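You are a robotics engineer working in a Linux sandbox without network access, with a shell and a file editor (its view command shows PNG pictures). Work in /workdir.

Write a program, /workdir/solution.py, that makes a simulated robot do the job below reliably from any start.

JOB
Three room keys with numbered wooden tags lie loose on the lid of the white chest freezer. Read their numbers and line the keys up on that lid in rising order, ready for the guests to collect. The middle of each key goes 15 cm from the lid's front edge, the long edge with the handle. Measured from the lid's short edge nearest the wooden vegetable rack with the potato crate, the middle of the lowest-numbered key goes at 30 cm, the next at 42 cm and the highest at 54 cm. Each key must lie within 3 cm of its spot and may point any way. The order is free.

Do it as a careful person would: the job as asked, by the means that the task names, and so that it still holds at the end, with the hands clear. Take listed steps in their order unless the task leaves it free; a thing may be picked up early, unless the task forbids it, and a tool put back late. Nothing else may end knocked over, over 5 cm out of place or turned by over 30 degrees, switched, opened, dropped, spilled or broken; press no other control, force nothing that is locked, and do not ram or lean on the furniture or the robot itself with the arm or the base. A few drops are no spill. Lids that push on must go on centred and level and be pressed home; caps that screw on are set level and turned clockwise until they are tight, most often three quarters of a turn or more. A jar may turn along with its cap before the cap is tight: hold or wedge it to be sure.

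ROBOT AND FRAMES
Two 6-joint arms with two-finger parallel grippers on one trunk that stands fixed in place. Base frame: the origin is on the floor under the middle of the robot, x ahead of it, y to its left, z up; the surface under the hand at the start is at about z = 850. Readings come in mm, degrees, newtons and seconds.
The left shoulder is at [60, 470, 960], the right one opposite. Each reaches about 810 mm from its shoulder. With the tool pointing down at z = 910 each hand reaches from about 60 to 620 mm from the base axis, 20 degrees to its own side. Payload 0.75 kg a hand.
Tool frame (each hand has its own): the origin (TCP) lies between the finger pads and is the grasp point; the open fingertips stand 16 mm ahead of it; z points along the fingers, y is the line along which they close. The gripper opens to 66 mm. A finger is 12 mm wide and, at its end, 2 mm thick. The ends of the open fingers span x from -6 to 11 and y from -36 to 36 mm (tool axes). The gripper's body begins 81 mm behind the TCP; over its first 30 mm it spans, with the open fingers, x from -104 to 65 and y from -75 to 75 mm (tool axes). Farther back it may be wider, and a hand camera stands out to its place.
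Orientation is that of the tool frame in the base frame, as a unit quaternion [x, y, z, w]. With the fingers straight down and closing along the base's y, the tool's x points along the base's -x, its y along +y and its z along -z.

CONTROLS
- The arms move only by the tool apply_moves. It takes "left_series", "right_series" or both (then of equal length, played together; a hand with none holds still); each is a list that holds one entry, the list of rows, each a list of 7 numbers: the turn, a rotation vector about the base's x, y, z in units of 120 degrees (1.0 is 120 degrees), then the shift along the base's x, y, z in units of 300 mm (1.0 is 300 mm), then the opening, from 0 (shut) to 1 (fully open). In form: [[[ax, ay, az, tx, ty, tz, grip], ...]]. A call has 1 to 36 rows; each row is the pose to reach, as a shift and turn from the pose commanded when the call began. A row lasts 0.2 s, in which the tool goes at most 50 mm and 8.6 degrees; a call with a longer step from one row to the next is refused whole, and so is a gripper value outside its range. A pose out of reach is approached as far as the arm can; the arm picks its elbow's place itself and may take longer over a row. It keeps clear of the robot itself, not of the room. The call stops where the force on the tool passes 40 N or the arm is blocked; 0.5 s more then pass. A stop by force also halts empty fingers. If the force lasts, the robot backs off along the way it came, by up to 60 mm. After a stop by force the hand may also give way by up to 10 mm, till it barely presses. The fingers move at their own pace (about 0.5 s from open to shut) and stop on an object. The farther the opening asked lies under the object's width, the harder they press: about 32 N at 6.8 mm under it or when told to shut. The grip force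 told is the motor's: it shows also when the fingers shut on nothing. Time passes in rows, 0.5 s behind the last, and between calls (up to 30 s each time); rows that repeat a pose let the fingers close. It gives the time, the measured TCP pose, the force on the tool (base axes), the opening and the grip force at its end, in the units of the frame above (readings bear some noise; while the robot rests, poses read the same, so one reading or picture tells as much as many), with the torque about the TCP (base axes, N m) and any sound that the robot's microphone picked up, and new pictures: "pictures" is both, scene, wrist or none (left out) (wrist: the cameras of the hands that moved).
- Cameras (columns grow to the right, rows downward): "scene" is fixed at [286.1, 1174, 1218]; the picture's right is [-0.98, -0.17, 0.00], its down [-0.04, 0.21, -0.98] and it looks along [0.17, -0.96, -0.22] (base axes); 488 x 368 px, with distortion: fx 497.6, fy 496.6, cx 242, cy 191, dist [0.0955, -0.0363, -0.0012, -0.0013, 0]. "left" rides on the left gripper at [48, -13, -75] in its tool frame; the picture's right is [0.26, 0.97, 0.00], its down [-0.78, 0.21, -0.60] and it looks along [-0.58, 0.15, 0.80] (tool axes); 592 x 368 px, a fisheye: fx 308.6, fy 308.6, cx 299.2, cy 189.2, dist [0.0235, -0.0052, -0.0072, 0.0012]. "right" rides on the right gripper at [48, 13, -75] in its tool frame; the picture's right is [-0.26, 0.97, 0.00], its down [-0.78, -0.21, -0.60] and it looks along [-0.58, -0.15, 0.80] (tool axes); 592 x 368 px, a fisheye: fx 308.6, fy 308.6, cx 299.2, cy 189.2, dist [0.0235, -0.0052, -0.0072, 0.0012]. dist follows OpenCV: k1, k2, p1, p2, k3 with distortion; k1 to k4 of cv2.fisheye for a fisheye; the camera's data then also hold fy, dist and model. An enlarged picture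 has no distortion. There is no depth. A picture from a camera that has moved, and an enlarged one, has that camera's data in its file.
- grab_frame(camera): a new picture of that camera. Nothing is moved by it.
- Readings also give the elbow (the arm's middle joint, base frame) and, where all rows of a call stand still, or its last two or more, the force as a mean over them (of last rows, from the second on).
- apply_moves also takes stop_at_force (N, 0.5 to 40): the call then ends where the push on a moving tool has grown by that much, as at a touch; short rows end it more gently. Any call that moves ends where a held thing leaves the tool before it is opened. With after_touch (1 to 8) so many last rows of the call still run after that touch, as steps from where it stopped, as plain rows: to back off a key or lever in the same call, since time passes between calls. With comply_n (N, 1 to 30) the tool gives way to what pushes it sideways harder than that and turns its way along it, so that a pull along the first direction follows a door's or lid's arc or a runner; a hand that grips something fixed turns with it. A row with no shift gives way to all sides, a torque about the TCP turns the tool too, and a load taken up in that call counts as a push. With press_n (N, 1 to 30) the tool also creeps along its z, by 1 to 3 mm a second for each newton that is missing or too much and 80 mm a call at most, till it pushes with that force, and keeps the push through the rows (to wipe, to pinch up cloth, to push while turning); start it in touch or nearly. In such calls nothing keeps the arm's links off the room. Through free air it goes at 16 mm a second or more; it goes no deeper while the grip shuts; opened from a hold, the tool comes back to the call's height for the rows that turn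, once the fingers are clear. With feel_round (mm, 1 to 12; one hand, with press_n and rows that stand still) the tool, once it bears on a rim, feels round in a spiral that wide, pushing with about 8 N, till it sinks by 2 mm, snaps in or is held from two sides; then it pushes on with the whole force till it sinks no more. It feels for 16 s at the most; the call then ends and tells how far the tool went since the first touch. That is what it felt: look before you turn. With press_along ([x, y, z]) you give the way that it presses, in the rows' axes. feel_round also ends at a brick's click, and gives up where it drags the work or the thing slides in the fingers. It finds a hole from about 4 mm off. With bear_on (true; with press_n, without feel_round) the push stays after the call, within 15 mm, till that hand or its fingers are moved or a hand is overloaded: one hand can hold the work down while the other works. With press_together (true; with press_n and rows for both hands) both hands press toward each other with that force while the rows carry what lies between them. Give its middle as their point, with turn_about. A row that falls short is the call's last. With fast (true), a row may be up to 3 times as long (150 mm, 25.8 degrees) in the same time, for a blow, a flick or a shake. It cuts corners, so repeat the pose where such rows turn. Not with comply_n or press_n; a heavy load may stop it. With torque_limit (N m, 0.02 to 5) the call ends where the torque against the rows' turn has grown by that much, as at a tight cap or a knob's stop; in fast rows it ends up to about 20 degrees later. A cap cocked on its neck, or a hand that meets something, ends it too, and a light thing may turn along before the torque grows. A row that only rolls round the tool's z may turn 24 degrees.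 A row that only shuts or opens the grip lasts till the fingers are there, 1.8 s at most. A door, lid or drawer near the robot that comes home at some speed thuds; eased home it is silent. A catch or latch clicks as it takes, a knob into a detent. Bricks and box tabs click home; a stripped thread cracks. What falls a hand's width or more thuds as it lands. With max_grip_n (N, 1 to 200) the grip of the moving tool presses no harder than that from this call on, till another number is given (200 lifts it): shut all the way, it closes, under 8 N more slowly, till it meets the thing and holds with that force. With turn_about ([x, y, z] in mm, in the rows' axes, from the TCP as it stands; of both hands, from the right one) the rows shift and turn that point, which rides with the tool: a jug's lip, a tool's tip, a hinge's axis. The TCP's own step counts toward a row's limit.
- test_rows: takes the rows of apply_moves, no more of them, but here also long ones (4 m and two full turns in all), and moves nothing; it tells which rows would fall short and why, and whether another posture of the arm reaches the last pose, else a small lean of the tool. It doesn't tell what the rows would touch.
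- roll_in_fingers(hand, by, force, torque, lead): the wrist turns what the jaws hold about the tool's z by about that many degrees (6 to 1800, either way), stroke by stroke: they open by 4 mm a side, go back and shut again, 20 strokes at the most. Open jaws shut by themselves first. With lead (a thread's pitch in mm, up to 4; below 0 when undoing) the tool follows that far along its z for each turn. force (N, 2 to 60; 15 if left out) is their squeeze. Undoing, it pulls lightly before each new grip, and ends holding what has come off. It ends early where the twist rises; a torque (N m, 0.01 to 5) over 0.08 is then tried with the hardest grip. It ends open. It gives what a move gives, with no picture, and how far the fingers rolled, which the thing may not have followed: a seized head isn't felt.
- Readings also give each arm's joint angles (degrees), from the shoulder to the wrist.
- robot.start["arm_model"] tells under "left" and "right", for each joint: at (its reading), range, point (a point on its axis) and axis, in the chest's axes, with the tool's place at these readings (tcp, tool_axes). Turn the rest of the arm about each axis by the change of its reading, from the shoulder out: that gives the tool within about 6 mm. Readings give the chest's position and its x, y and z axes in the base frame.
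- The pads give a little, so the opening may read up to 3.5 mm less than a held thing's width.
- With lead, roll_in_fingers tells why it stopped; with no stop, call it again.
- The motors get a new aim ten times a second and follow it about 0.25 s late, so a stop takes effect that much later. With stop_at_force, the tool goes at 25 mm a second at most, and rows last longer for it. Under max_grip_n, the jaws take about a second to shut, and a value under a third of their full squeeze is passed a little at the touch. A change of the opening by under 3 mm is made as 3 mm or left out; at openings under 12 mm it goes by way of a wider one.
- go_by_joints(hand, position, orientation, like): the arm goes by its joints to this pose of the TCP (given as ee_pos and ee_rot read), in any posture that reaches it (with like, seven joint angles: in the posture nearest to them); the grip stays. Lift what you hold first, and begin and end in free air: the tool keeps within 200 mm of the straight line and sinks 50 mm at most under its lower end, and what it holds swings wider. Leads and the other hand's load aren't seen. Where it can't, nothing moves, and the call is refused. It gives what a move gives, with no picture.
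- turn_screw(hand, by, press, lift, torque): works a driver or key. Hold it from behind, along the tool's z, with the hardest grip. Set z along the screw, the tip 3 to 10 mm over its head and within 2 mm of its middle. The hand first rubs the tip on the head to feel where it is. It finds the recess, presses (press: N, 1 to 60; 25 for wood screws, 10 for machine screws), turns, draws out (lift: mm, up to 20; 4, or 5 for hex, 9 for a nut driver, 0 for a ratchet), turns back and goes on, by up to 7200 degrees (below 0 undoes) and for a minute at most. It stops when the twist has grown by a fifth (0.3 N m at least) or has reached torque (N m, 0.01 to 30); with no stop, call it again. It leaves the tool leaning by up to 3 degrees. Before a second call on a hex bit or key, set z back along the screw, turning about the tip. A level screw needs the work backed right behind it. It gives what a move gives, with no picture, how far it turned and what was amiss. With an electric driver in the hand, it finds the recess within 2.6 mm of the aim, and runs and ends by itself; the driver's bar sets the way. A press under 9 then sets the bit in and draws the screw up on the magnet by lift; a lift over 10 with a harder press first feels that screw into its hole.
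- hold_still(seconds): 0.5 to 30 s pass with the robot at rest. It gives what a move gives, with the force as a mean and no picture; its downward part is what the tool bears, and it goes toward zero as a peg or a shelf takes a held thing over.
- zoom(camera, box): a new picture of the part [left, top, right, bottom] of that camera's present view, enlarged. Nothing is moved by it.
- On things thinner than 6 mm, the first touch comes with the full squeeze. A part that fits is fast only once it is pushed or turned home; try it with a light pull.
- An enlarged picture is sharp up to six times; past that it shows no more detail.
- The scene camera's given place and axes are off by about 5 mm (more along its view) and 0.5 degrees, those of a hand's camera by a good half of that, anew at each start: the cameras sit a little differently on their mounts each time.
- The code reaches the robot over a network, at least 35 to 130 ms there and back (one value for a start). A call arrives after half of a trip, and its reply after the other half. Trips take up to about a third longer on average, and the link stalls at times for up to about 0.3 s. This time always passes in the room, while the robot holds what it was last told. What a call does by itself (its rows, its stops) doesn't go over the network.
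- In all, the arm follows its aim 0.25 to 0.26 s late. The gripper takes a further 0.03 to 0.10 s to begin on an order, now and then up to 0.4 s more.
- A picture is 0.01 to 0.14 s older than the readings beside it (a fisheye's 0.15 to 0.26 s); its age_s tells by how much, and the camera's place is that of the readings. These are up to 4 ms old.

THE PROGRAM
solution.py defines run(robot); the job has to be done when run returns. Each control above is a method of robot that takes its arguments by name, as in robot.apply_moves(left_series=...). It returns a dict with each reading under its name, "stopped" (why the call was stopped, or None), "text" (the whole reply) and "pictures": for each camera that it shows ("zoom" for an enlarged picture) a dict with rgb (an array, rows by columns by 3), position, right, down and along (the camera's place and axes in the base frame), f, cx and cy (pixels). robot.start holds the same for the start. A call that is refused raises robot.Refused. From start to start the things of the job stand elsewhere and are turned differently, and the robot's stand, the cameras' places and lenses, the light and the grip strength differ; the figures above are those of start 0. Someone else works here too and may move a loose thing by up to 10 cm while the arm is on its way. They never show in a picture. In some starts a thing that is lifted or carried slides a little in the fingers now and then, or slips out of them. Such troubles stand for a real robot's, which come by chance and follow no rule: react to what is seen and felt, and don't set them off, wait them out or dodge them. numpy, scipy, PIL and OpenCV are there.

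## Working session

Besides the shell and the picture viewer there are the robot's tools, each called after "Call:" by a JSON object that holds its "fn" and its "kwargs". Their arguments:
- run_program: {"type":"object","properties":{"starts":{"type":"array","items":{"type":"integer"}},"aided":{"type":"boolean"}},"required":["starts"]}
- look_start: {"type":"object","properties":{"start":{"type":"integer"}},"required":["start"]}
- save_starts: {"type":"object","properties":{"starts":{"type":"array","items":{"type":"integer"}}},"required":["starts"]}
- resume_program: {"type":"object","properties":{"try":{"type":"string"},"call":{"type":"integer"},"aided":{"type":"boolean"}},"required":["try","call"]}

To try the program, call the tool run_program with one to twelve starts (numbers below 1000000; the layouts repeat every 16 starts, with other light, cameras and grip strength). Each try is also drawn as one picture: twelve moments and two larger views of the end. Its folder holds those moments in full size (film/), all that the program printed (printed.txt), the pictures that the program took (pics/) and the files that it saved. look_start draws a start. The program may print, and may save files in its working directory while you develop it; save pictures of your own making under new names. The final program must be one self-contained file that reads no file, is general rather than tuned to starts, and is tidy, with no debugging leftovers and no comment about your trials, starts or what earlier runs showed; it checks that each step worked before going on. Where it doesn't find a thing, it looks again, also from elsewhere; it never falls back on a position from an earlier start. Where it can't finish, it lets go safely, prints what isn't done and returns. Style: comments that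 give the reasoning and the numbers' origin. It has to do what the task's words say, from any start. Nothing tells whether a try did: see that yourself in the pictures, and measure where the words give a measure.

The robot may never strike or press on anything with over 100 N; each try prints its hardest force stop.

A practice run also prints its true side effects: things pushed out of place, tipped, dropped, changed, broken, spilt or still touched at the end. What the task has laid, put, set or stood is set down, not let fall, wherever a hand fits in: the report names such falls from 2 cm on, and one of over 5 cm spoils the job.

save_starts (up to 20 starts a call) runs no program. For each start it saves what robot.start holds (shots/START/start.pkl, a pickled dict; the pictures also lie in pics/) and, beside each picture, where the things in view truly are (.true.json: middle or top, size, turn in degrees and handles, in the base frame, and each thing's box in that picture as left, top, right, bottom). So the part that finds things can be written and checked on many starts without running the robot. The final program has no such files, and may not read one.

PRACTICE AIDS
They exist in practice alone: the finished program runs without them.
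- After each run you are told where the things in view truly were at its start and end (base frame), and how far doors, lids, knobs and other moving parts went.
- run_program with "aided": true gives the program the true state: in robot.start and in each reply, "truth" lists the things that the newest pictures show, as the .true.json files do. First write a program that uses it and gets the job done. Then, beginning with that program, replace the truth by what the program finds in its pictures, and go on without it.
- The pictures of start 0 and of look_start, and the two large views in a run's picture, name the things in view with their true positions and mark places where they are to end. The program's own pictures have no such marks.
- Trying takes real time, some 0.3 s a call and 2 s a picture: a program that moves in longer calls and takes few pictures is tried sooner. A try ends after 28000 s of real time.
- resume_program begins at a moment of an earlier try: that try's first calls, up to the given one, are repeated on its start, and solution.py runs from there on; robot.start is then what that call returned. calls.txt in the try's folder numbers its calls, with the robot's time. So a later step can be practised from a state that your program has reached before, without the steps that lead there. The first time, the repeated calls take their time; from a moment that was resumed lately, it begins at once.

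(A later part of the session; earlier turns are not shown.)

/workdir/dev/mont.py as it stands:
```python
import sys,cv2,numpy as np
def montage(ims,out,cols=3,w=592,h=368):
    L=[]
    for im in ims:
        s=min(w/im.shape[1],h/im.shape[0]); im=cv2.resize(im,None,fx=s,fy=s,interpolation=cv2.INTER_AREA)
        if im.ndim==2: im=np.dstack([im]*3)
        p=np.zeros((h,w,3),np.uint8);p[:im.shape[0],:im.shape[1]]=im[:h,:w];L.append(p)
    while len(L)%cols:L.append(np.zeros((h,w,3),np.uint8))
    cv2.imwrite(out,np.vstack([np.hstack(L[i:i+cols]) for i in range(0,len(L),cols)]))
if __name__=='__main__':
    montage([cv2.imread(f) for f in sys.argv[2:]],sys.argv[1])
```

```bash
cd /workdir && python dev/mont.py dev/m.png $(ls runs/009_start15/pics/*.png | grep -v 000_ | head -9) && ls runs/009_start15/pics | head -30 | tr '\n' ' '; cat dev/t3.py | head -50
```

```text
000_left.json 000_left.png 000_right.json 000_right.png 000_scene.json 000_scene.png 003_left.json 003_left.png 006_left.json 006_left.png 008_left.json 008_left.png 011_left.json 011_left.png 013_left.json 013_left.png 017_right.json 017_right.png 020_right.json 020_right.png 022_right.json 022_right.png 024_right.json 024_right.png 028_right.json 028_right.png 032_left.json 032_left.png 033_zoom.json 033_zoom.png exec(open('p1_vision.py').read()+open('p2_arm.py').read()+open('p3_cal.py').read())
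import pickle,time,io,contextlib,sys,types
np.set_printoptions(suppress=True,linewidth=200,legacy='1.25',precision=1)
D=[]
for st in (10,3,15,4,7,0):
    log=pickle.load(open(f'/workdir/runs/006_start{st}/log.pkl','rb'))
    rb=types.SimpleNamespace(start=log[0][2]);arms=[Arm(rb,'left'),Arm(rb,'right')]
    V={a.side:[] for a in arms}
    for n,kw,o in log:
        for a in arms:
            if a.side+'_ee_pos' in o:a._read(o)
            if n=='grab_frame' and kw['camera']==a.side:
                v=a._view(o,a.side);v.truth=o['truth'];v.ja=o.get(a.side+'_joint angles');V[a.side].append(v)
    c=[t['centre'] for t in log[0][2]['truth'] if 'lid' in t['name']][0]
    cal=Calibration(arms,np.array([560.,100]))
    with contextlib.redirect_stdout(io.StringIO()):
        cal.add(arms[0],V['left'][:5]),cal.add(arms[1],V['right'][:6])
    lid=cal.lid(cal.values)
    for a in arms:
        obs=[]
        for v in V[a.side]:
            w=v.corrected(a.errors)
            E=[e for _,vv,E in cal.evidence if vv is v for e in E]
            K=[]
            for k in find_keys(w,lid):
                T=min((t for t in v.truth if t['name'].startswith('key')),key=lambda t:np.hypot(*(k.middle-t['centre'][:2])))
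                if np.hypot(*(k.middle-T['centre'][:2]))<30:
                    tk=Key(np.array(T['centre'][:2]),T['yaw']-90)
                    own=np.array([[-25,0],[25,0]])
                    K.append((at_height(tk.to_base(own),854),w.pixels(at_height(k.to_base(own),854+k.rise))))
            v.light=v.yellow=v.clear=None
            obs.append((v,E,K))
        D.append((st,a.side,np.array([c[0]+2,c[1]]),a.errors.copy(),obs))
    del log
def res(d,e,detail=False):
    st,side,c,_,obs=d;lid=Lid(c,0.);P=[e/np.array(Calibration.ARM_DOUBT)];out=[]
    for v,E,K in obs:
        w=v.corrected(e)
        a=[edge_misfit(w,lid,x) for x in E];b=[(w.pixels(p)-u).ravel() for p,u in K]
        P+=[x/np.sqrt(len(x))*2 for x in a]+[x*(1 if v.tcp[2]>1000 else .3) for x in b]
        out.append(f"{v.tcp.round(0)} dtcp {(v.sensitivity@e[:6])[3:]} "+' '.join('FBRL'[[(-1,0),(1,0),(0,-1),(0,1)].index(tuple(x.outward))]+'%.1f'%r.mean() for x,r in zip(E,a))+' '+' '.join(str(x.reshape(2,2).mean(0)) for x in b))
    return out if detail else np.concatenate(P)
def f(p):
    global LID_SIZE,LID_ROUNDING
    LID_SIZE=p[:2];LID_ROUNDING=p[2]
    return np.concatenate([res(d,p[3+12*i:15+12*i]) for i,d in enumerate(D)])
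p0=np.r_[520,860,14,np.concatenate([d[3] for d in D])]
sp=np.zeros((len(f(p0)),len(p0)),bool);sp[:,:3]=1;k=0
for i,d in enumerate(D): l=len(res(d,d[3]));sp[k:k+l,3+12*i:15+12*i]=1;k+=l
r=least_squares(f,p0,jac_sparsity=sp,x_scale='jac',max_nfev=30,tr_options=dict(atol=1e-10,btol=1e-10));p=r.x
```

View /workdir/dev/m.png

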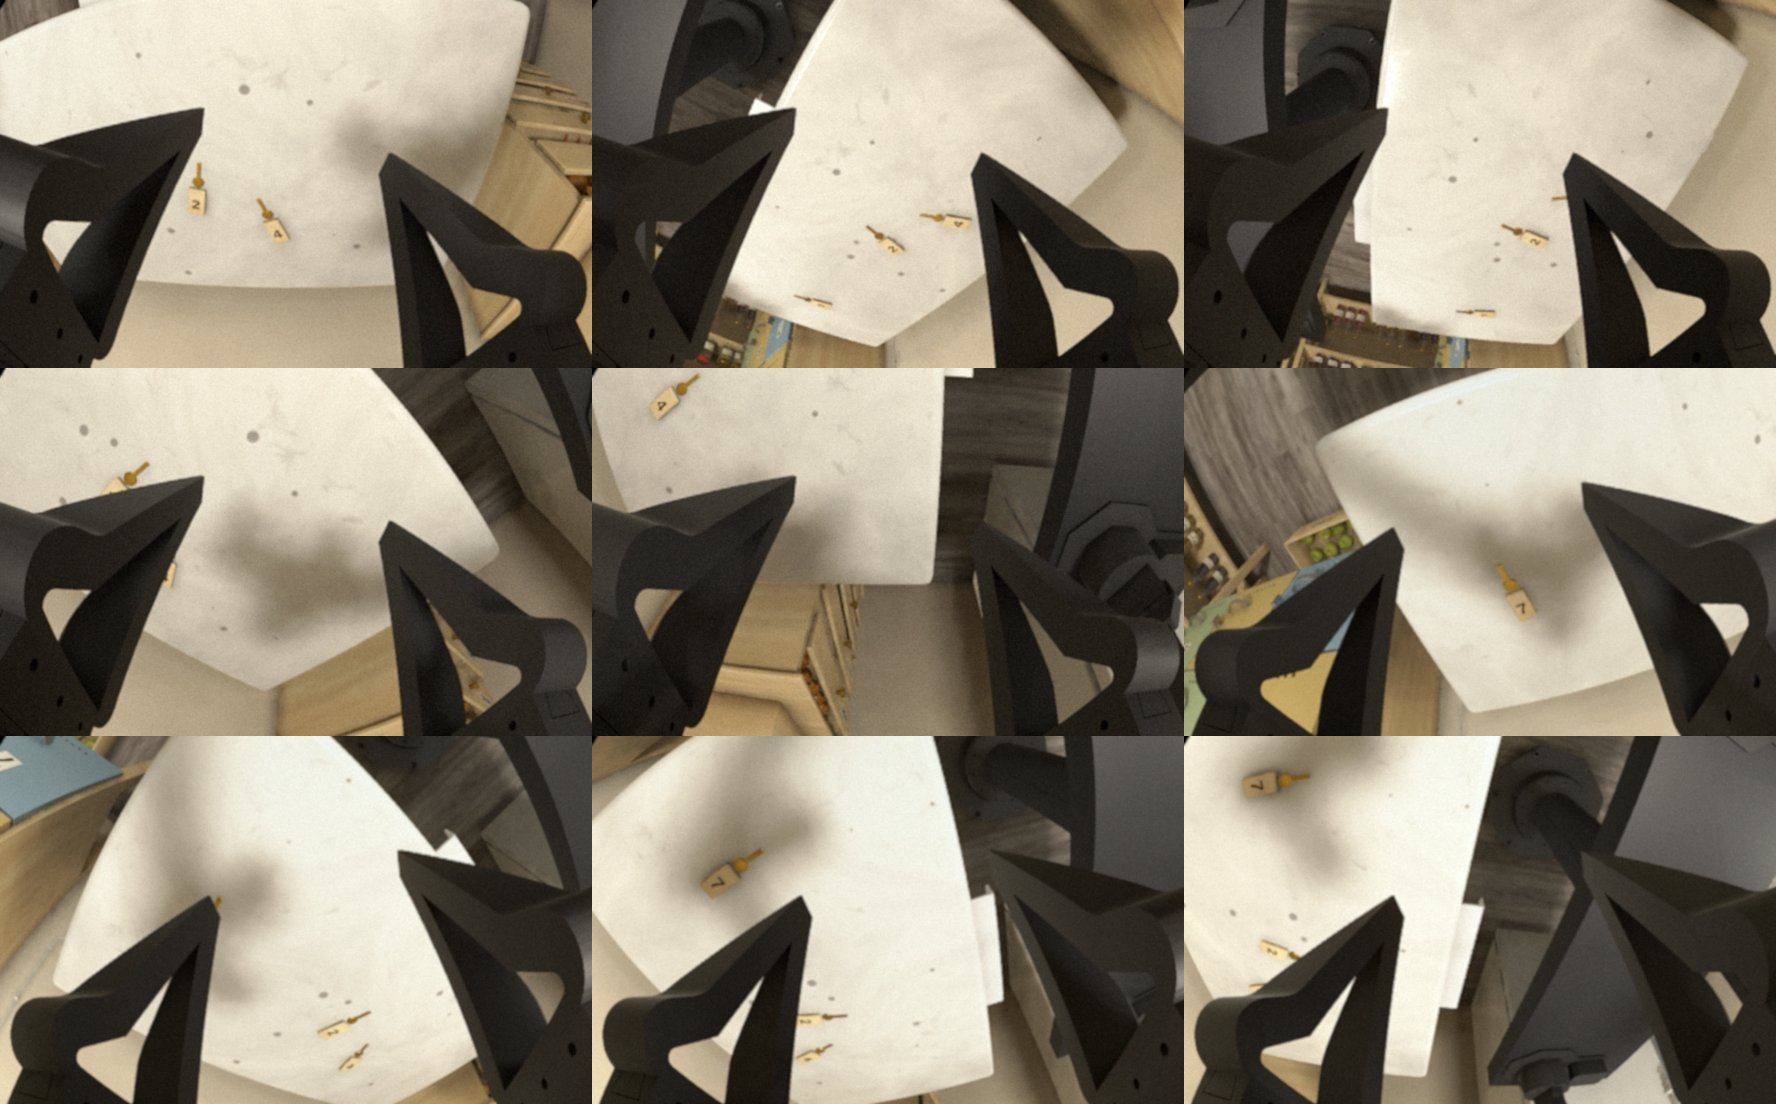

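Call:
{"fn": "run_program", "kwargs": {"starts": [3200,4801,6402,8003,9604,11205,12806,14407,16008,17609,19210,20811]}}

```text
start 3200: the program ran to its end; ended at 160 s after 109 calls; force stops 0; side effects: none; picture: runs/012_start3200/film.png
truly, at the start (base frame, mm): key of room two middle [577.0, 111.0, 854.0], turned 75.0 degrees; berry freezer lid middle [578.0, 150.0, 822.0], turned to -0.0 degrees (shut 0.0, open 80.0); key of room four middle [658.0, 282.0, 854.0], turned 110.0 degrees; key of room seven middle [567.0, -145.0, 854.0], turned 100.0 degrees
truly, at the end (base frame, mm): key of room two middle [466.0, 276.0, 854.0], turned 105.0 degrees; berry freezer lid middle [578.0, 150.0, 822.0], turned to -0.0 degrees (shut 0.0, open 80.0); key of room four middle [464.0, 157.0, 854.0], turned 89.0 degrees; key of room seven middle [467.0, 34.0, 854.0], turned 137.0 degrees; food locker door four middle [602.0, -551.0, 1026.0], turned to 0.0 degrees (shut 0.0, open 100.0)
truly, parts that move: berry freezer lid turns from 0 (shut) to 80 (open) degrees: -0 at the start, -0 to -0 on the way, -0 at the end; food locker door four turns from 0 (shut) to 100 (open) degrees: 0 at the start, 0 to 0 on the way, 0 at the end; food locker door seven turns from 0 (shut) to 100 (open) degrees: 0 at the start, 0 to 0 on the way, 0 at the end
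Done: the keys [2, 4, 7] lie on their spots.

start 4801: the program ran to its end; ended at 187 s after 129 calls; force stops 0; side effects: none; picture: runs/012_start4801/film.png
truly, at the start (base frame, mm): key of room two middle [619.0, 185.0, 854.0], turned 75.0 degrees; berry freezer lid middle [578.0, 150.0, 822.0], turned to -0.0 degrees (shut 0.0, open 80.0); key of room four middle [654.0, 255.0, 854.0], turned 110.0 degrees; key of room seven middle [518.0, -154.0, 854.0], turned 100.0 degrees
truly, at the end (base frame, mm): key of room two middle [465.0, 277.0, 854.0], turned 105.0 degrees; berry freezer lid middle [578.0, 150.0, 822.0], turned to -0.0 degrees (shut 0.0, open 80.0); key of room four middle [466.0, 157.0, 854.0], turned 90.0 degrees; key of room seven middle [471.0, 34.0, 854.0], turned 121.0 degrees; food locker door four middle [602.0, -551.0, 1026.0], turned to 0.0 degrees (shut 0.0, open 100.0)
truly, parts that move: berry freezer lid turns from 0 (shut) to 80 (open) degrees: -0 at the start, -0 to -0 on the way, -0 at the end; food locker door four turns from 0 (shut) to 100 (open) degrees: 0 at the start, 0 to 0 on the way, 0 at the end; food locker door seven turns from 0 (shut) to 100 (open) degrees: 0 at the start, 0 to 0 on the way, 0 at the end
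Looking again: key 7 wasn't caught.
Done: the keys [2, 4, 7] lie on their spots.

start 6402: the program ran to its end; ended at 156 s after 101 calls; force stops 0; side effects: none; picture: runs/012_start6402/film.png
truly, at the start (base frame, mm): key of room two middle [562.0, 40.0, 854.0], turned 75.0 degrees; berry freezer lid middle [578.0, 150.0, 822.0], turned to -0.0 degrees (shut 0.0, open 80.0); key of room four middle [582.0, 297.0, 854.0], turned 110.0 degrees; key of room seven middle [434.0, -61.0, 854.0], turned 100.0 degrees
truly, at the end (base frame, mm): key of room two middle [464.0, 277.0, 854.0], turned 105.0 degrees; berry freezer lid middle [578.0, 150.0, 822.0], turned to -0.0 degrees (shut 0.0, open 80.0); key of room four middle [465.0, 156.0, 854.0], turned 90.0 degrees; key of room seven middle [466.0, 33.0, 854.0], turned -179.0 degrees; food locker door four middle [602.0, -551.0, 1026.0], turned to 0.0 degrees (shut 0.0, open 100.0)
truly, parts that move: berry freezer lid turns from 0 (shut) to 80 (open) degrees: -0 at the start, -0 to -0 on the way, -0 at the end; food locker door four turns from 0 (shut) to 100 (open) degrees: 0 at the start, 0 to 0 on the way, 0 at the end
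Done: the keys [2, 4, 7] lie on their spots.

start 8003: the program ran to its end; ended at 140 s after 94 calls; force stops 0; side effects: none; picture: runs/012_start8003/film.png
truly, at the start (base frame, mm): key of room two middle [564.0, 97.0, 854.0], turned 75.0 degrees; berry freezer lid middle [578.0, 200.0, 822.0], turned to -0.0 degrees (shut 0.0, open 80.0); key of room four middle [537.0, 380.0, 854.0], turned 110.0 degrees; key of room seven middle [444.0, -17.0, 854.0], turned 100.0 degrees; food locker turn catch four middle [593.0, -614.0, 1025.0], turned to 0.0 degrees (shut 0.0, open 90.0); food locker door four middle [602.0, -501.0, 1026.0], turned to 0.0 degrees (shut 0.0, open 100.0); food locker door five middle [602.0, -801.0, 1026.0], turned to 0.0 degrees (shut 0.0, open 100.0); food locker turn catch seven middle [593.0, -614.0, 675.0], turned to 0.0 degrees (shut 0.0, open 90.0); food locker door seven middle [602.0, -501.0, 676.0], turned to 0.0 degrees (shut 0.0, open 100.0); food locker door eight middle [602.0, -801.0, 676.0], turned to 0.0 degrees (shut 0.0, open 100.0); food locker door one middle [602.0, -501.0, 1376.0], turned to 0.0 degrees (shut 0.0, open 100.0)
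truly, at the end (base frame, mm): key of room two middle [462.0, 325.0, 854.0], turned 104.0 degrees; berry freezer lid middle [578.0, 200.0, 822.0], turned to -0.0 degrees (shut 0.0, open 80.0); key of room four middle [462.0, 207.0, 854.0], turned 90.0 degrees; key of room seven middle [462.0, 90.0, 854.0], turned 43.0 degrees; food locker door four middle [602.0, -501.0, 1026.0], turned to 0.0 degrees (shut 0.0, open 100.0); food locker turn catch four middle [593.0, -614.0, 1025.0], turned to 0.0 degrees (shut 0.0, open 90.0)
truly, parts that move: berry freezer lid turns from 0 (shut) to 80 (open) degrees: -0 at the start, -0 to -0 on the way, -0 at the end; food locker turn catch four turns from 0 (shut) to 90 (open) degrees: 0 at the start, 0 to 0 on the way, 0 at the end; food locker door four turns from 0 (shut) to 100 (open) degrees: 0 at the start, 0 to 0 on the way, 0 at the end; food locker door five turns from 0 (shut) to 100 (open) degrees: 0 at the start, 0 to 0 on the way, 0 at the end; food locker turn catch seven turns from 0 (shut) to 90 (open) degrees: 0 at the start, 0 to 0 on the way, 0 at the end; food locker door seven turns from 0 (shut) to 100 (open) degrees: 0 at the start, 0 to 0 on the way, 0 at the end; food locker door eight turns from 0 (shut) to 100 (open) degrees: 0 at the start, 0 to 0 on the way, 0 at the end; food locker door one turns from 0 (shut) to 100 (open) degrees: 0 at the start, 0 to 0 on the way, 0 at the end
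Done: the keys [2, 4, 7] lie on their spots.

start 9604: the program ran to its end; ended at 179 s after 130 calls; force stops 0; side effects: none; picture: runs/012_start9604/film.png
truly, at the start (base frame, mm): key of room two middle [525.0, 155.0, 854.0], turned 75.0 degrees; berry freezer lid middle [578.0, 150.0, 822.0], turned to -0.0 degrees (shut 0.0, open 80.0); key of room four middle [677.0, 164.0, 854.0], turned 110.0 degrees; key of room seven middle [664.0, -97.0, 854.0], turned 100.0 degrees
truly, at the end (base frame, mm): key of room two middle [472.0, 275.0, 854.0], turned 89.0 degrees; berry freezer lid middle [578.0, 150.0, 822.0], turned to -0.0 degrees (shut 0.0, open 80.0); key of room four middle [473.0, 156.0, 854.0], turned 89.0 degrees; key of room seven middle [472.0, 38.0, 854.0], turned 107.0 degrees; food locker door four middle [602.0, -551.0, 1026.0], turned to 0.0 degrees (shut 0.0, open 100.0)
truly, parts that move: berry freezer lid turns from 0 (shut) to 80 (open) degrees: -0 at the start, -0 to -0 on the way, -0 at the end; food locker door four turns from 0 (shut) to 100 (open) degrees: 0 at the start, 0 to 0 on the way, 0 at the end
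Looking again: key 4 wasn't caught.
Done: the keys [2, 4, 7] lie on their spots.

start 11205: the program ran to its end; ended at 159 s after 105 calls; force stops 0; side effects: none; picture: runs/012_start11205/film.png
truly, at the start (base frame, mm): key of room two middle [630.0, 57.0, 854.0], turned 75.0 degrees; berry freezer lid middle [578.0, 150.0, 822.0], turned to -0.0 degrees (shut 0.0, open 80.0); key of room four middle [561.0, 132.0, 854.0], turned 110.0 degrees; key of room seven middle [571.0, -71.0, 854.0], turned 100.0 degrees
truly, at the end (base frame, mm): key of room two middle [463.0, 277.0, 854.0], turned 106.0 degrees; berry freezer lid middle [578.0, 150.0, 822.0], turned to -0.0 degrees (shut 0.0, open 80.0); key of room four middle [467.0, 156.0, 854.0], turned 91.0 degrees; key of room seven middle [470.0, 34.0, 854.0], turned 122.0 degrees; food locker door four middle [602.0, -551.0, 1026.0], turned to 0.0 degrees (shut 0.0, open 100.0)
truly, parts that move: berry freezer lid turns from 0 (shut) to 80 (open) degrees: -0 at the start, -0 to -0 on the way, -0 at the end; food locker door four turns from 0 (shut) to 100 (open) degrees: 0 at the start, 0 to 0 on the way, 0 at the end
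Looking again: stopped in row 7 (left hand): the held thing left the tool; the commanded pose is now the measured one.
Done: the keys [2, 4, 7] lie on their spots.

start 12806: the program ran to its end; ended at 155 s after 103 calls; force stops 0; side effects: none; picture: runs/012_start12806/film.png
truly, at the start (base frame, mm): key of room two middle [653.0, 117.0, 854.0], turned 75.0 degrees; berry freezer lid middle [578.0, 100.0, 822.0], turned to -0.0 degrees (shut 0.0, open 80.0); key of room four middle [589.0, 212.0, 854.0], turned 110.0 degrees; key of room seven middle [658.0, -151.0, 854.0], turned 100.0 degrees
truly, at the end (base frame, mm): key of room two middle [471.0, 227.0, 854.0], turned 90.0 degrees; berry freezer lid middle [578.0, 100.0, 822.0], turned to -0.0 degrees (shut 0.0, open 80.0); key of room four middle [467.0, 108.0, 854.0], turned 89.0 degrees; key of room seven middle [477.0, -21.0, 854.0], turned 91.0 degrees; food locker door four middle [602.0, -601.0, 1026.0], turned to 0.0 degrees (shut 0.0, open 100.0)
truly, parts that move: berry freezer lid turns from 0 (shut) to 80 (open) degrees: -0 at the start, -0 to -0 on the way, -0 at the end; food locker door four turns from 0 (shut) to 100 (open) degrees: 0 at the start, 0 to 0 on the way, 0 at the end
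Done: the keys [2, 4, 7] lie on their spots.

start 14407: the program ran to its end; ended at 151 s after 107 calls; force stops 0; side effects: none; picture: runs/012_start14407/film.png
truly, at the start (base frame, mm): key of room two middle [432.0, 178.0, 854.0], turned 75.0 degrees; berry freezer lid middle [578.0, 150.0, 822.0], turned to -0.0 degrees (shut 0.0, open 80.0); key of room four middle [620.0, 175.0, 854.0], turned 110.0 degrees; key of room seven middle [624.0, -120.0, 854.0], turned 100.0 degrees
truly, at the end (base frame, mm): key of room two middle [468.0, 275.0, 854.0], turned 90.0 degrees; berry freezer lid middle [578.0, 150.0, 822.0], turned to -0.0 degrees (shut 0.0, open 80.0); key of room four middle [467.0, 157.0, 854.0], turned 90.0 degrees; key of room seven middle [471.0, 32.0, 854.0], turned 107.0 degrees; food locker door four middle [602.0, -550.0, 1026.0], turned to 0.0 degrees (shut 0.0, open 100.0)
truly, parts that move: berry freezer lid turns from 0 (shut) to 80 (open) degrees: -0 at the start, -0 to -0 on the way, -0 at the end; food locker door four turns from 0 (shut) to 100 (open) degrees: 0 at the start, 0 to 0 on the way, 0 at the end
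Done: the keys [2, 4, 7] lie on their spots.

start 16008: the program ran to its end; ended at 153 s after 100 calls; force stops 0; side effects: none; picture: runs/012_start16008/film.png
truly, at the start (base frame, mm): key of room two middle [595.0, 109.0, 854.0], turned 75.0 degrees; berry freezer lid middle [578.0, 200.0, 822.0], turned to -0.0 degrees (shut 0.0, open 80.0); key of room four middle [589.0, 322.0, 854.0], turned 110.0 degrees; key of room seven middle [586.0, -54.0, 854.0], turned 100.0 degrees
truly, at the end (base frame, mm): key of room two middle [462.0, 326.0, 854.0], turned 105.0 degrees; berry freezer lid middle [578.0, 200.0, 822.0], turned to -0.0 degrees (shut 0.0, open 80.0); key of room four middle [464.0, 209.0, 854.0], turned 89.0 degrees; key of room seven middle [467.0, 83.0, 854.0], turned 137.0 degrees; food locker door four middle [602.0, -500.0, 1026.0], turned to 0.0 degrees (shut 0.0, open 100.0)
truly, parts that move: berry freezer lid turns from 0 (shut) to 80 (open) degrees: -0 at the start, -0 to -0 on the way, -0 at the end; food locker door four turns from 0 (shut) to 100 (open) degrees: 0 at the start, 0 to 0 on the way, 0 at the end; food locker turn catch four turns from 0 (shut) to 90 (open) degrees: 0 at the start, 0 to 0 on the way, 0 at the end; food locker door one turns from 0 (shut) to 100 (open) degrees: 0 at the start, 0 to 0 on the way, 0 at the end
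Done: the keys [2, 4, 7] lie on their spots.

start 17609: the program ran to its end; ended at 162 s after 109 calls; force stops 0; side effects: none; picture: runs/012_start17609/film.png
truly, at the start (base frame, mm): key of room two middle [477.0, 73.0, 854.0], turned 75.0 degrees; berry freezer lid middle [578.0, 150.0, 822.0], turned to -0.0 degrees (shut 0.0, open 80.0); key of room four middle [544.0, 336.0, 854.0], turned 110.0 degrees; key of room seven middle [589.0, -56.0, 854.0], turned 100.0 degrees
truly, at the end (base frame, mm): key of room two middle [466.0, 275.0, 854.0], turned 103.0 degrees; berry freezer lid middle [578.0, 150.0, 822.0], turned to -0.0 degrees (shut 0.0, open 80.0); key of room four middle [466.0, 157.0, 854.0], turned 89.0 degrees; key of room seven middle [468.0, 32.0, 854.0], turned 105.0 degrees; food locker door four middle [602.0, -550.0, 1026.0], turned to 0.0 degrees (shut 0.0, open 100.0)
truly, parts that move: berry freezer lid turns from 0 (shut) to 80 (open) degrees: -0 at the start, -0 to -0 on the way, -0 at the end; food locker door four turns from 0 (shut) to 100 (open) degrees: 0 at the start, 0 to 0 on the way, 0 at the end
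Looking again: key 2 isn't where it was seen.
Done: the keys [2, 4, 7] lie on their spots.

start 19210: the program ran to its end; ended at 224 s after 147 calls; force stops 0; side effects: none; picture: runs/012_start19210/film.png
truly, at the start (base frame, mm): key of room two middle [458.0, 87.0, 854.0], turned 75.0 degrees; berry freezer lid middle [578.0, 150.0, 822.0], turned to -0.0 degrees (shut 0.0, open 80.0); key of room four middle [662.0, 194.0, 854.0], turned 110.0 degrees; key of room seven middle [626.0, -64.0, 854.0], turned 100.0 degrees
truly, at the end (base frame, mm): key of room two middle [467.0, 277.0, 854.0], turned 90.0 degrees; berry freezer lid middle [578.0, 150.0, 822.0], turned to -0.0 degrees (shut 0.0, open 80.0); key of room four middle [471.0, 159.0, 854.0], turned 90.0 degrees; key of room seven middle [474.0, 31.0, 854.0], turned 104.0 degrees; food locker door four middle [602.0, -551.0, 1026.0], turned to 0.0 degrees (shut 0.0, open 100.0)
truly, parts that move: berry freezer lid turns from 0 (shut) to 80 (open) degrees: -0 at the start, -0 to -0 on the way, -0 at the end; food locker door four turns from 0 (shut) to 100 (open) degrees: 0 at the start, 0 to 0 on the way, 0 at the end
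Looking again: key 7 wasn't caught.
Looking again: stopped in row 8 (right hand): the held thing left the tool; the commanded pose is now the measured one.
Done: the keys [2, 4, 7] lie on their spots.

start 20811: the program ran to its end; ended at 148 s after 111 calls; force stops 0; side effects: none; picture: runs/012_start20811/film.png
truly, at the start (base frame, mm): key of room two middle [494.0, 152.0, 854.0], turned 75.0 degrees; berry freezer lid middle [578.0, 100.0, 822.0], turned to -0.0 degrees (shut 0.0, open 80.0); key of room four middle [440.0, 247.0, 854.0], turned 110.0 degrees; key of room seven middle [422.0, -139.0, 854.0], turned 100.0 degrees
truly, at the end (base frame, mm): key of room two middle [466.0, 228.0, 854.0], turned 90.0 degrees; berry freezer lid middle [578.0, 100.0, 822.0], turned to -0.0 degrees (shut 0.0, open 80.0); key of room four middle [468.0, 109.0, 854.0], turned 74.0 degrees; key of room seven middle [467.0, -18.0, 854.0], turned 105.0 degrees; food locker door four middle [602.0, -601.0, 1026.0], turned to 0.0 degrees (shut 0.0, open 100.0)
truly, parts that move: berry freezer lid turns from 0 (shut) to 80 (open) degrees: -0 at the start, -0 to -0 on the way, -0 at the end; food locker door four turns from 0 (shut) to 100 (open) degrees: 0 at the start, 0 to 0 on the way, 0 at the end
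Done: the keys [2, 4, 7] lie on their spots.
```

```bash
cd /workdir && for s in 4801 9604 19210; do echo == $s; ls runs/012_start$s/pics | grep png | tr '\n' ' '; echo; done; sed -n 1,6p runs/012_start4801/calls.txt | cut -c1-200
```

```text
== 4801
000_left.png 000_right.png 000_scene.png 005_left.png 008_left.png 010_left.png 013_left.png 015_left.png 019_right.png 022_right.png 024_right.png 026_right.png 030_right.png 034_left.png 035_zoom.png 036_zoom.png 039_left.png 040_zoom.png 044_right.png 045_zoom.png 064_left.png 065_zoom.png 066_zoom.png 067_zoom.png 071_right.png 072_zoom.png 100_left.png 101_zoom.png 124_left.png 125_zoom.png 150_left.png 151_zoom.png 152_zoom.png 153_zoom.png 
== 9604
000_left.png 000_right.png 000_scene.png 005_left.png 008_left.png 010_left.png 013_left.png 015_left.png 019_right.png 022_right.png 024_right.png 026_right.png 030_right.png 034_left.png 035_zoom.png 036_zoom.png 039_left.png 040_zoom.png 042_left.png 043_zoom.png 070_left.png 071_zoom.png 084_left.png 085_zoom.png 088_left.png 089_zoom.png 090_zoom.png 092_left.png 093_zoom.png 120_right.png 121_zoom.png 150_left.png 151_zoom.png 152_zoom.png 153_zoom.png 
== 19210
000_left.png 000_right.png 000_scene.png 005_left.png 007_left.png 010_left.png 013_left.png 015_left.png 019_right.png 022_right.png 024_right.png 026_right.png 030_right.png 034_left.png 035_zoom.png 036_zoom.png 039_left.png 040_zoom.png 042_left.png 043_zoom.png 067_left.png 068_zoom.png 090_right.png 091_zoom.png 106_left.png 107_zoom.png 109_zoom.png 111_left.png 112_zoom.png 116_right.png 117_zoom.png 135_left.png 136_zoom.png 137_zoom.png 139_left.png 140_zoom.png 144_right.png 145_zoom.png 169_left.png 170_zoom.png 171_zoom.png 173_left.png 174_zoom.png 
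1 2.2 s apply_moves
2 5.2 s apply_moves
3 7.5 s apply_moves
4 7.6 s grab_frame
5 10.8 s apply_moves
6 11.0 s grab_frame
```

View /workdir/runs/012_start19210/film.png

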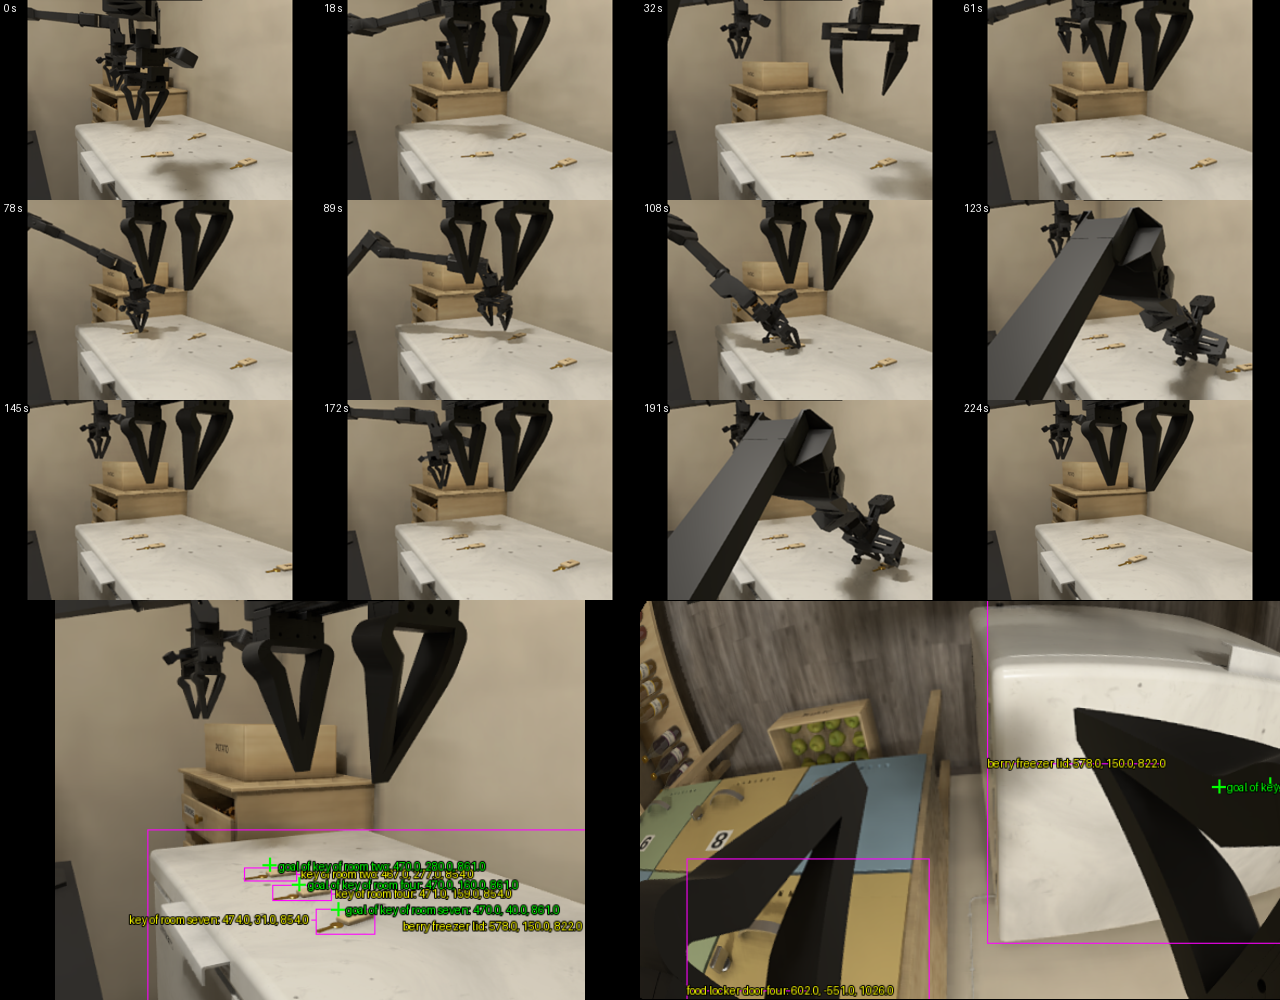

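```bash
cd /workdir && python dev/mont.py dev/m.png runs/012_start4801/pics/{034_left,064_left}.png runs/012_start4801/pics/039_left.png runs/012_start9604/pics/{034_left,084_left,088_left}.png
```

```text
(no output)
```

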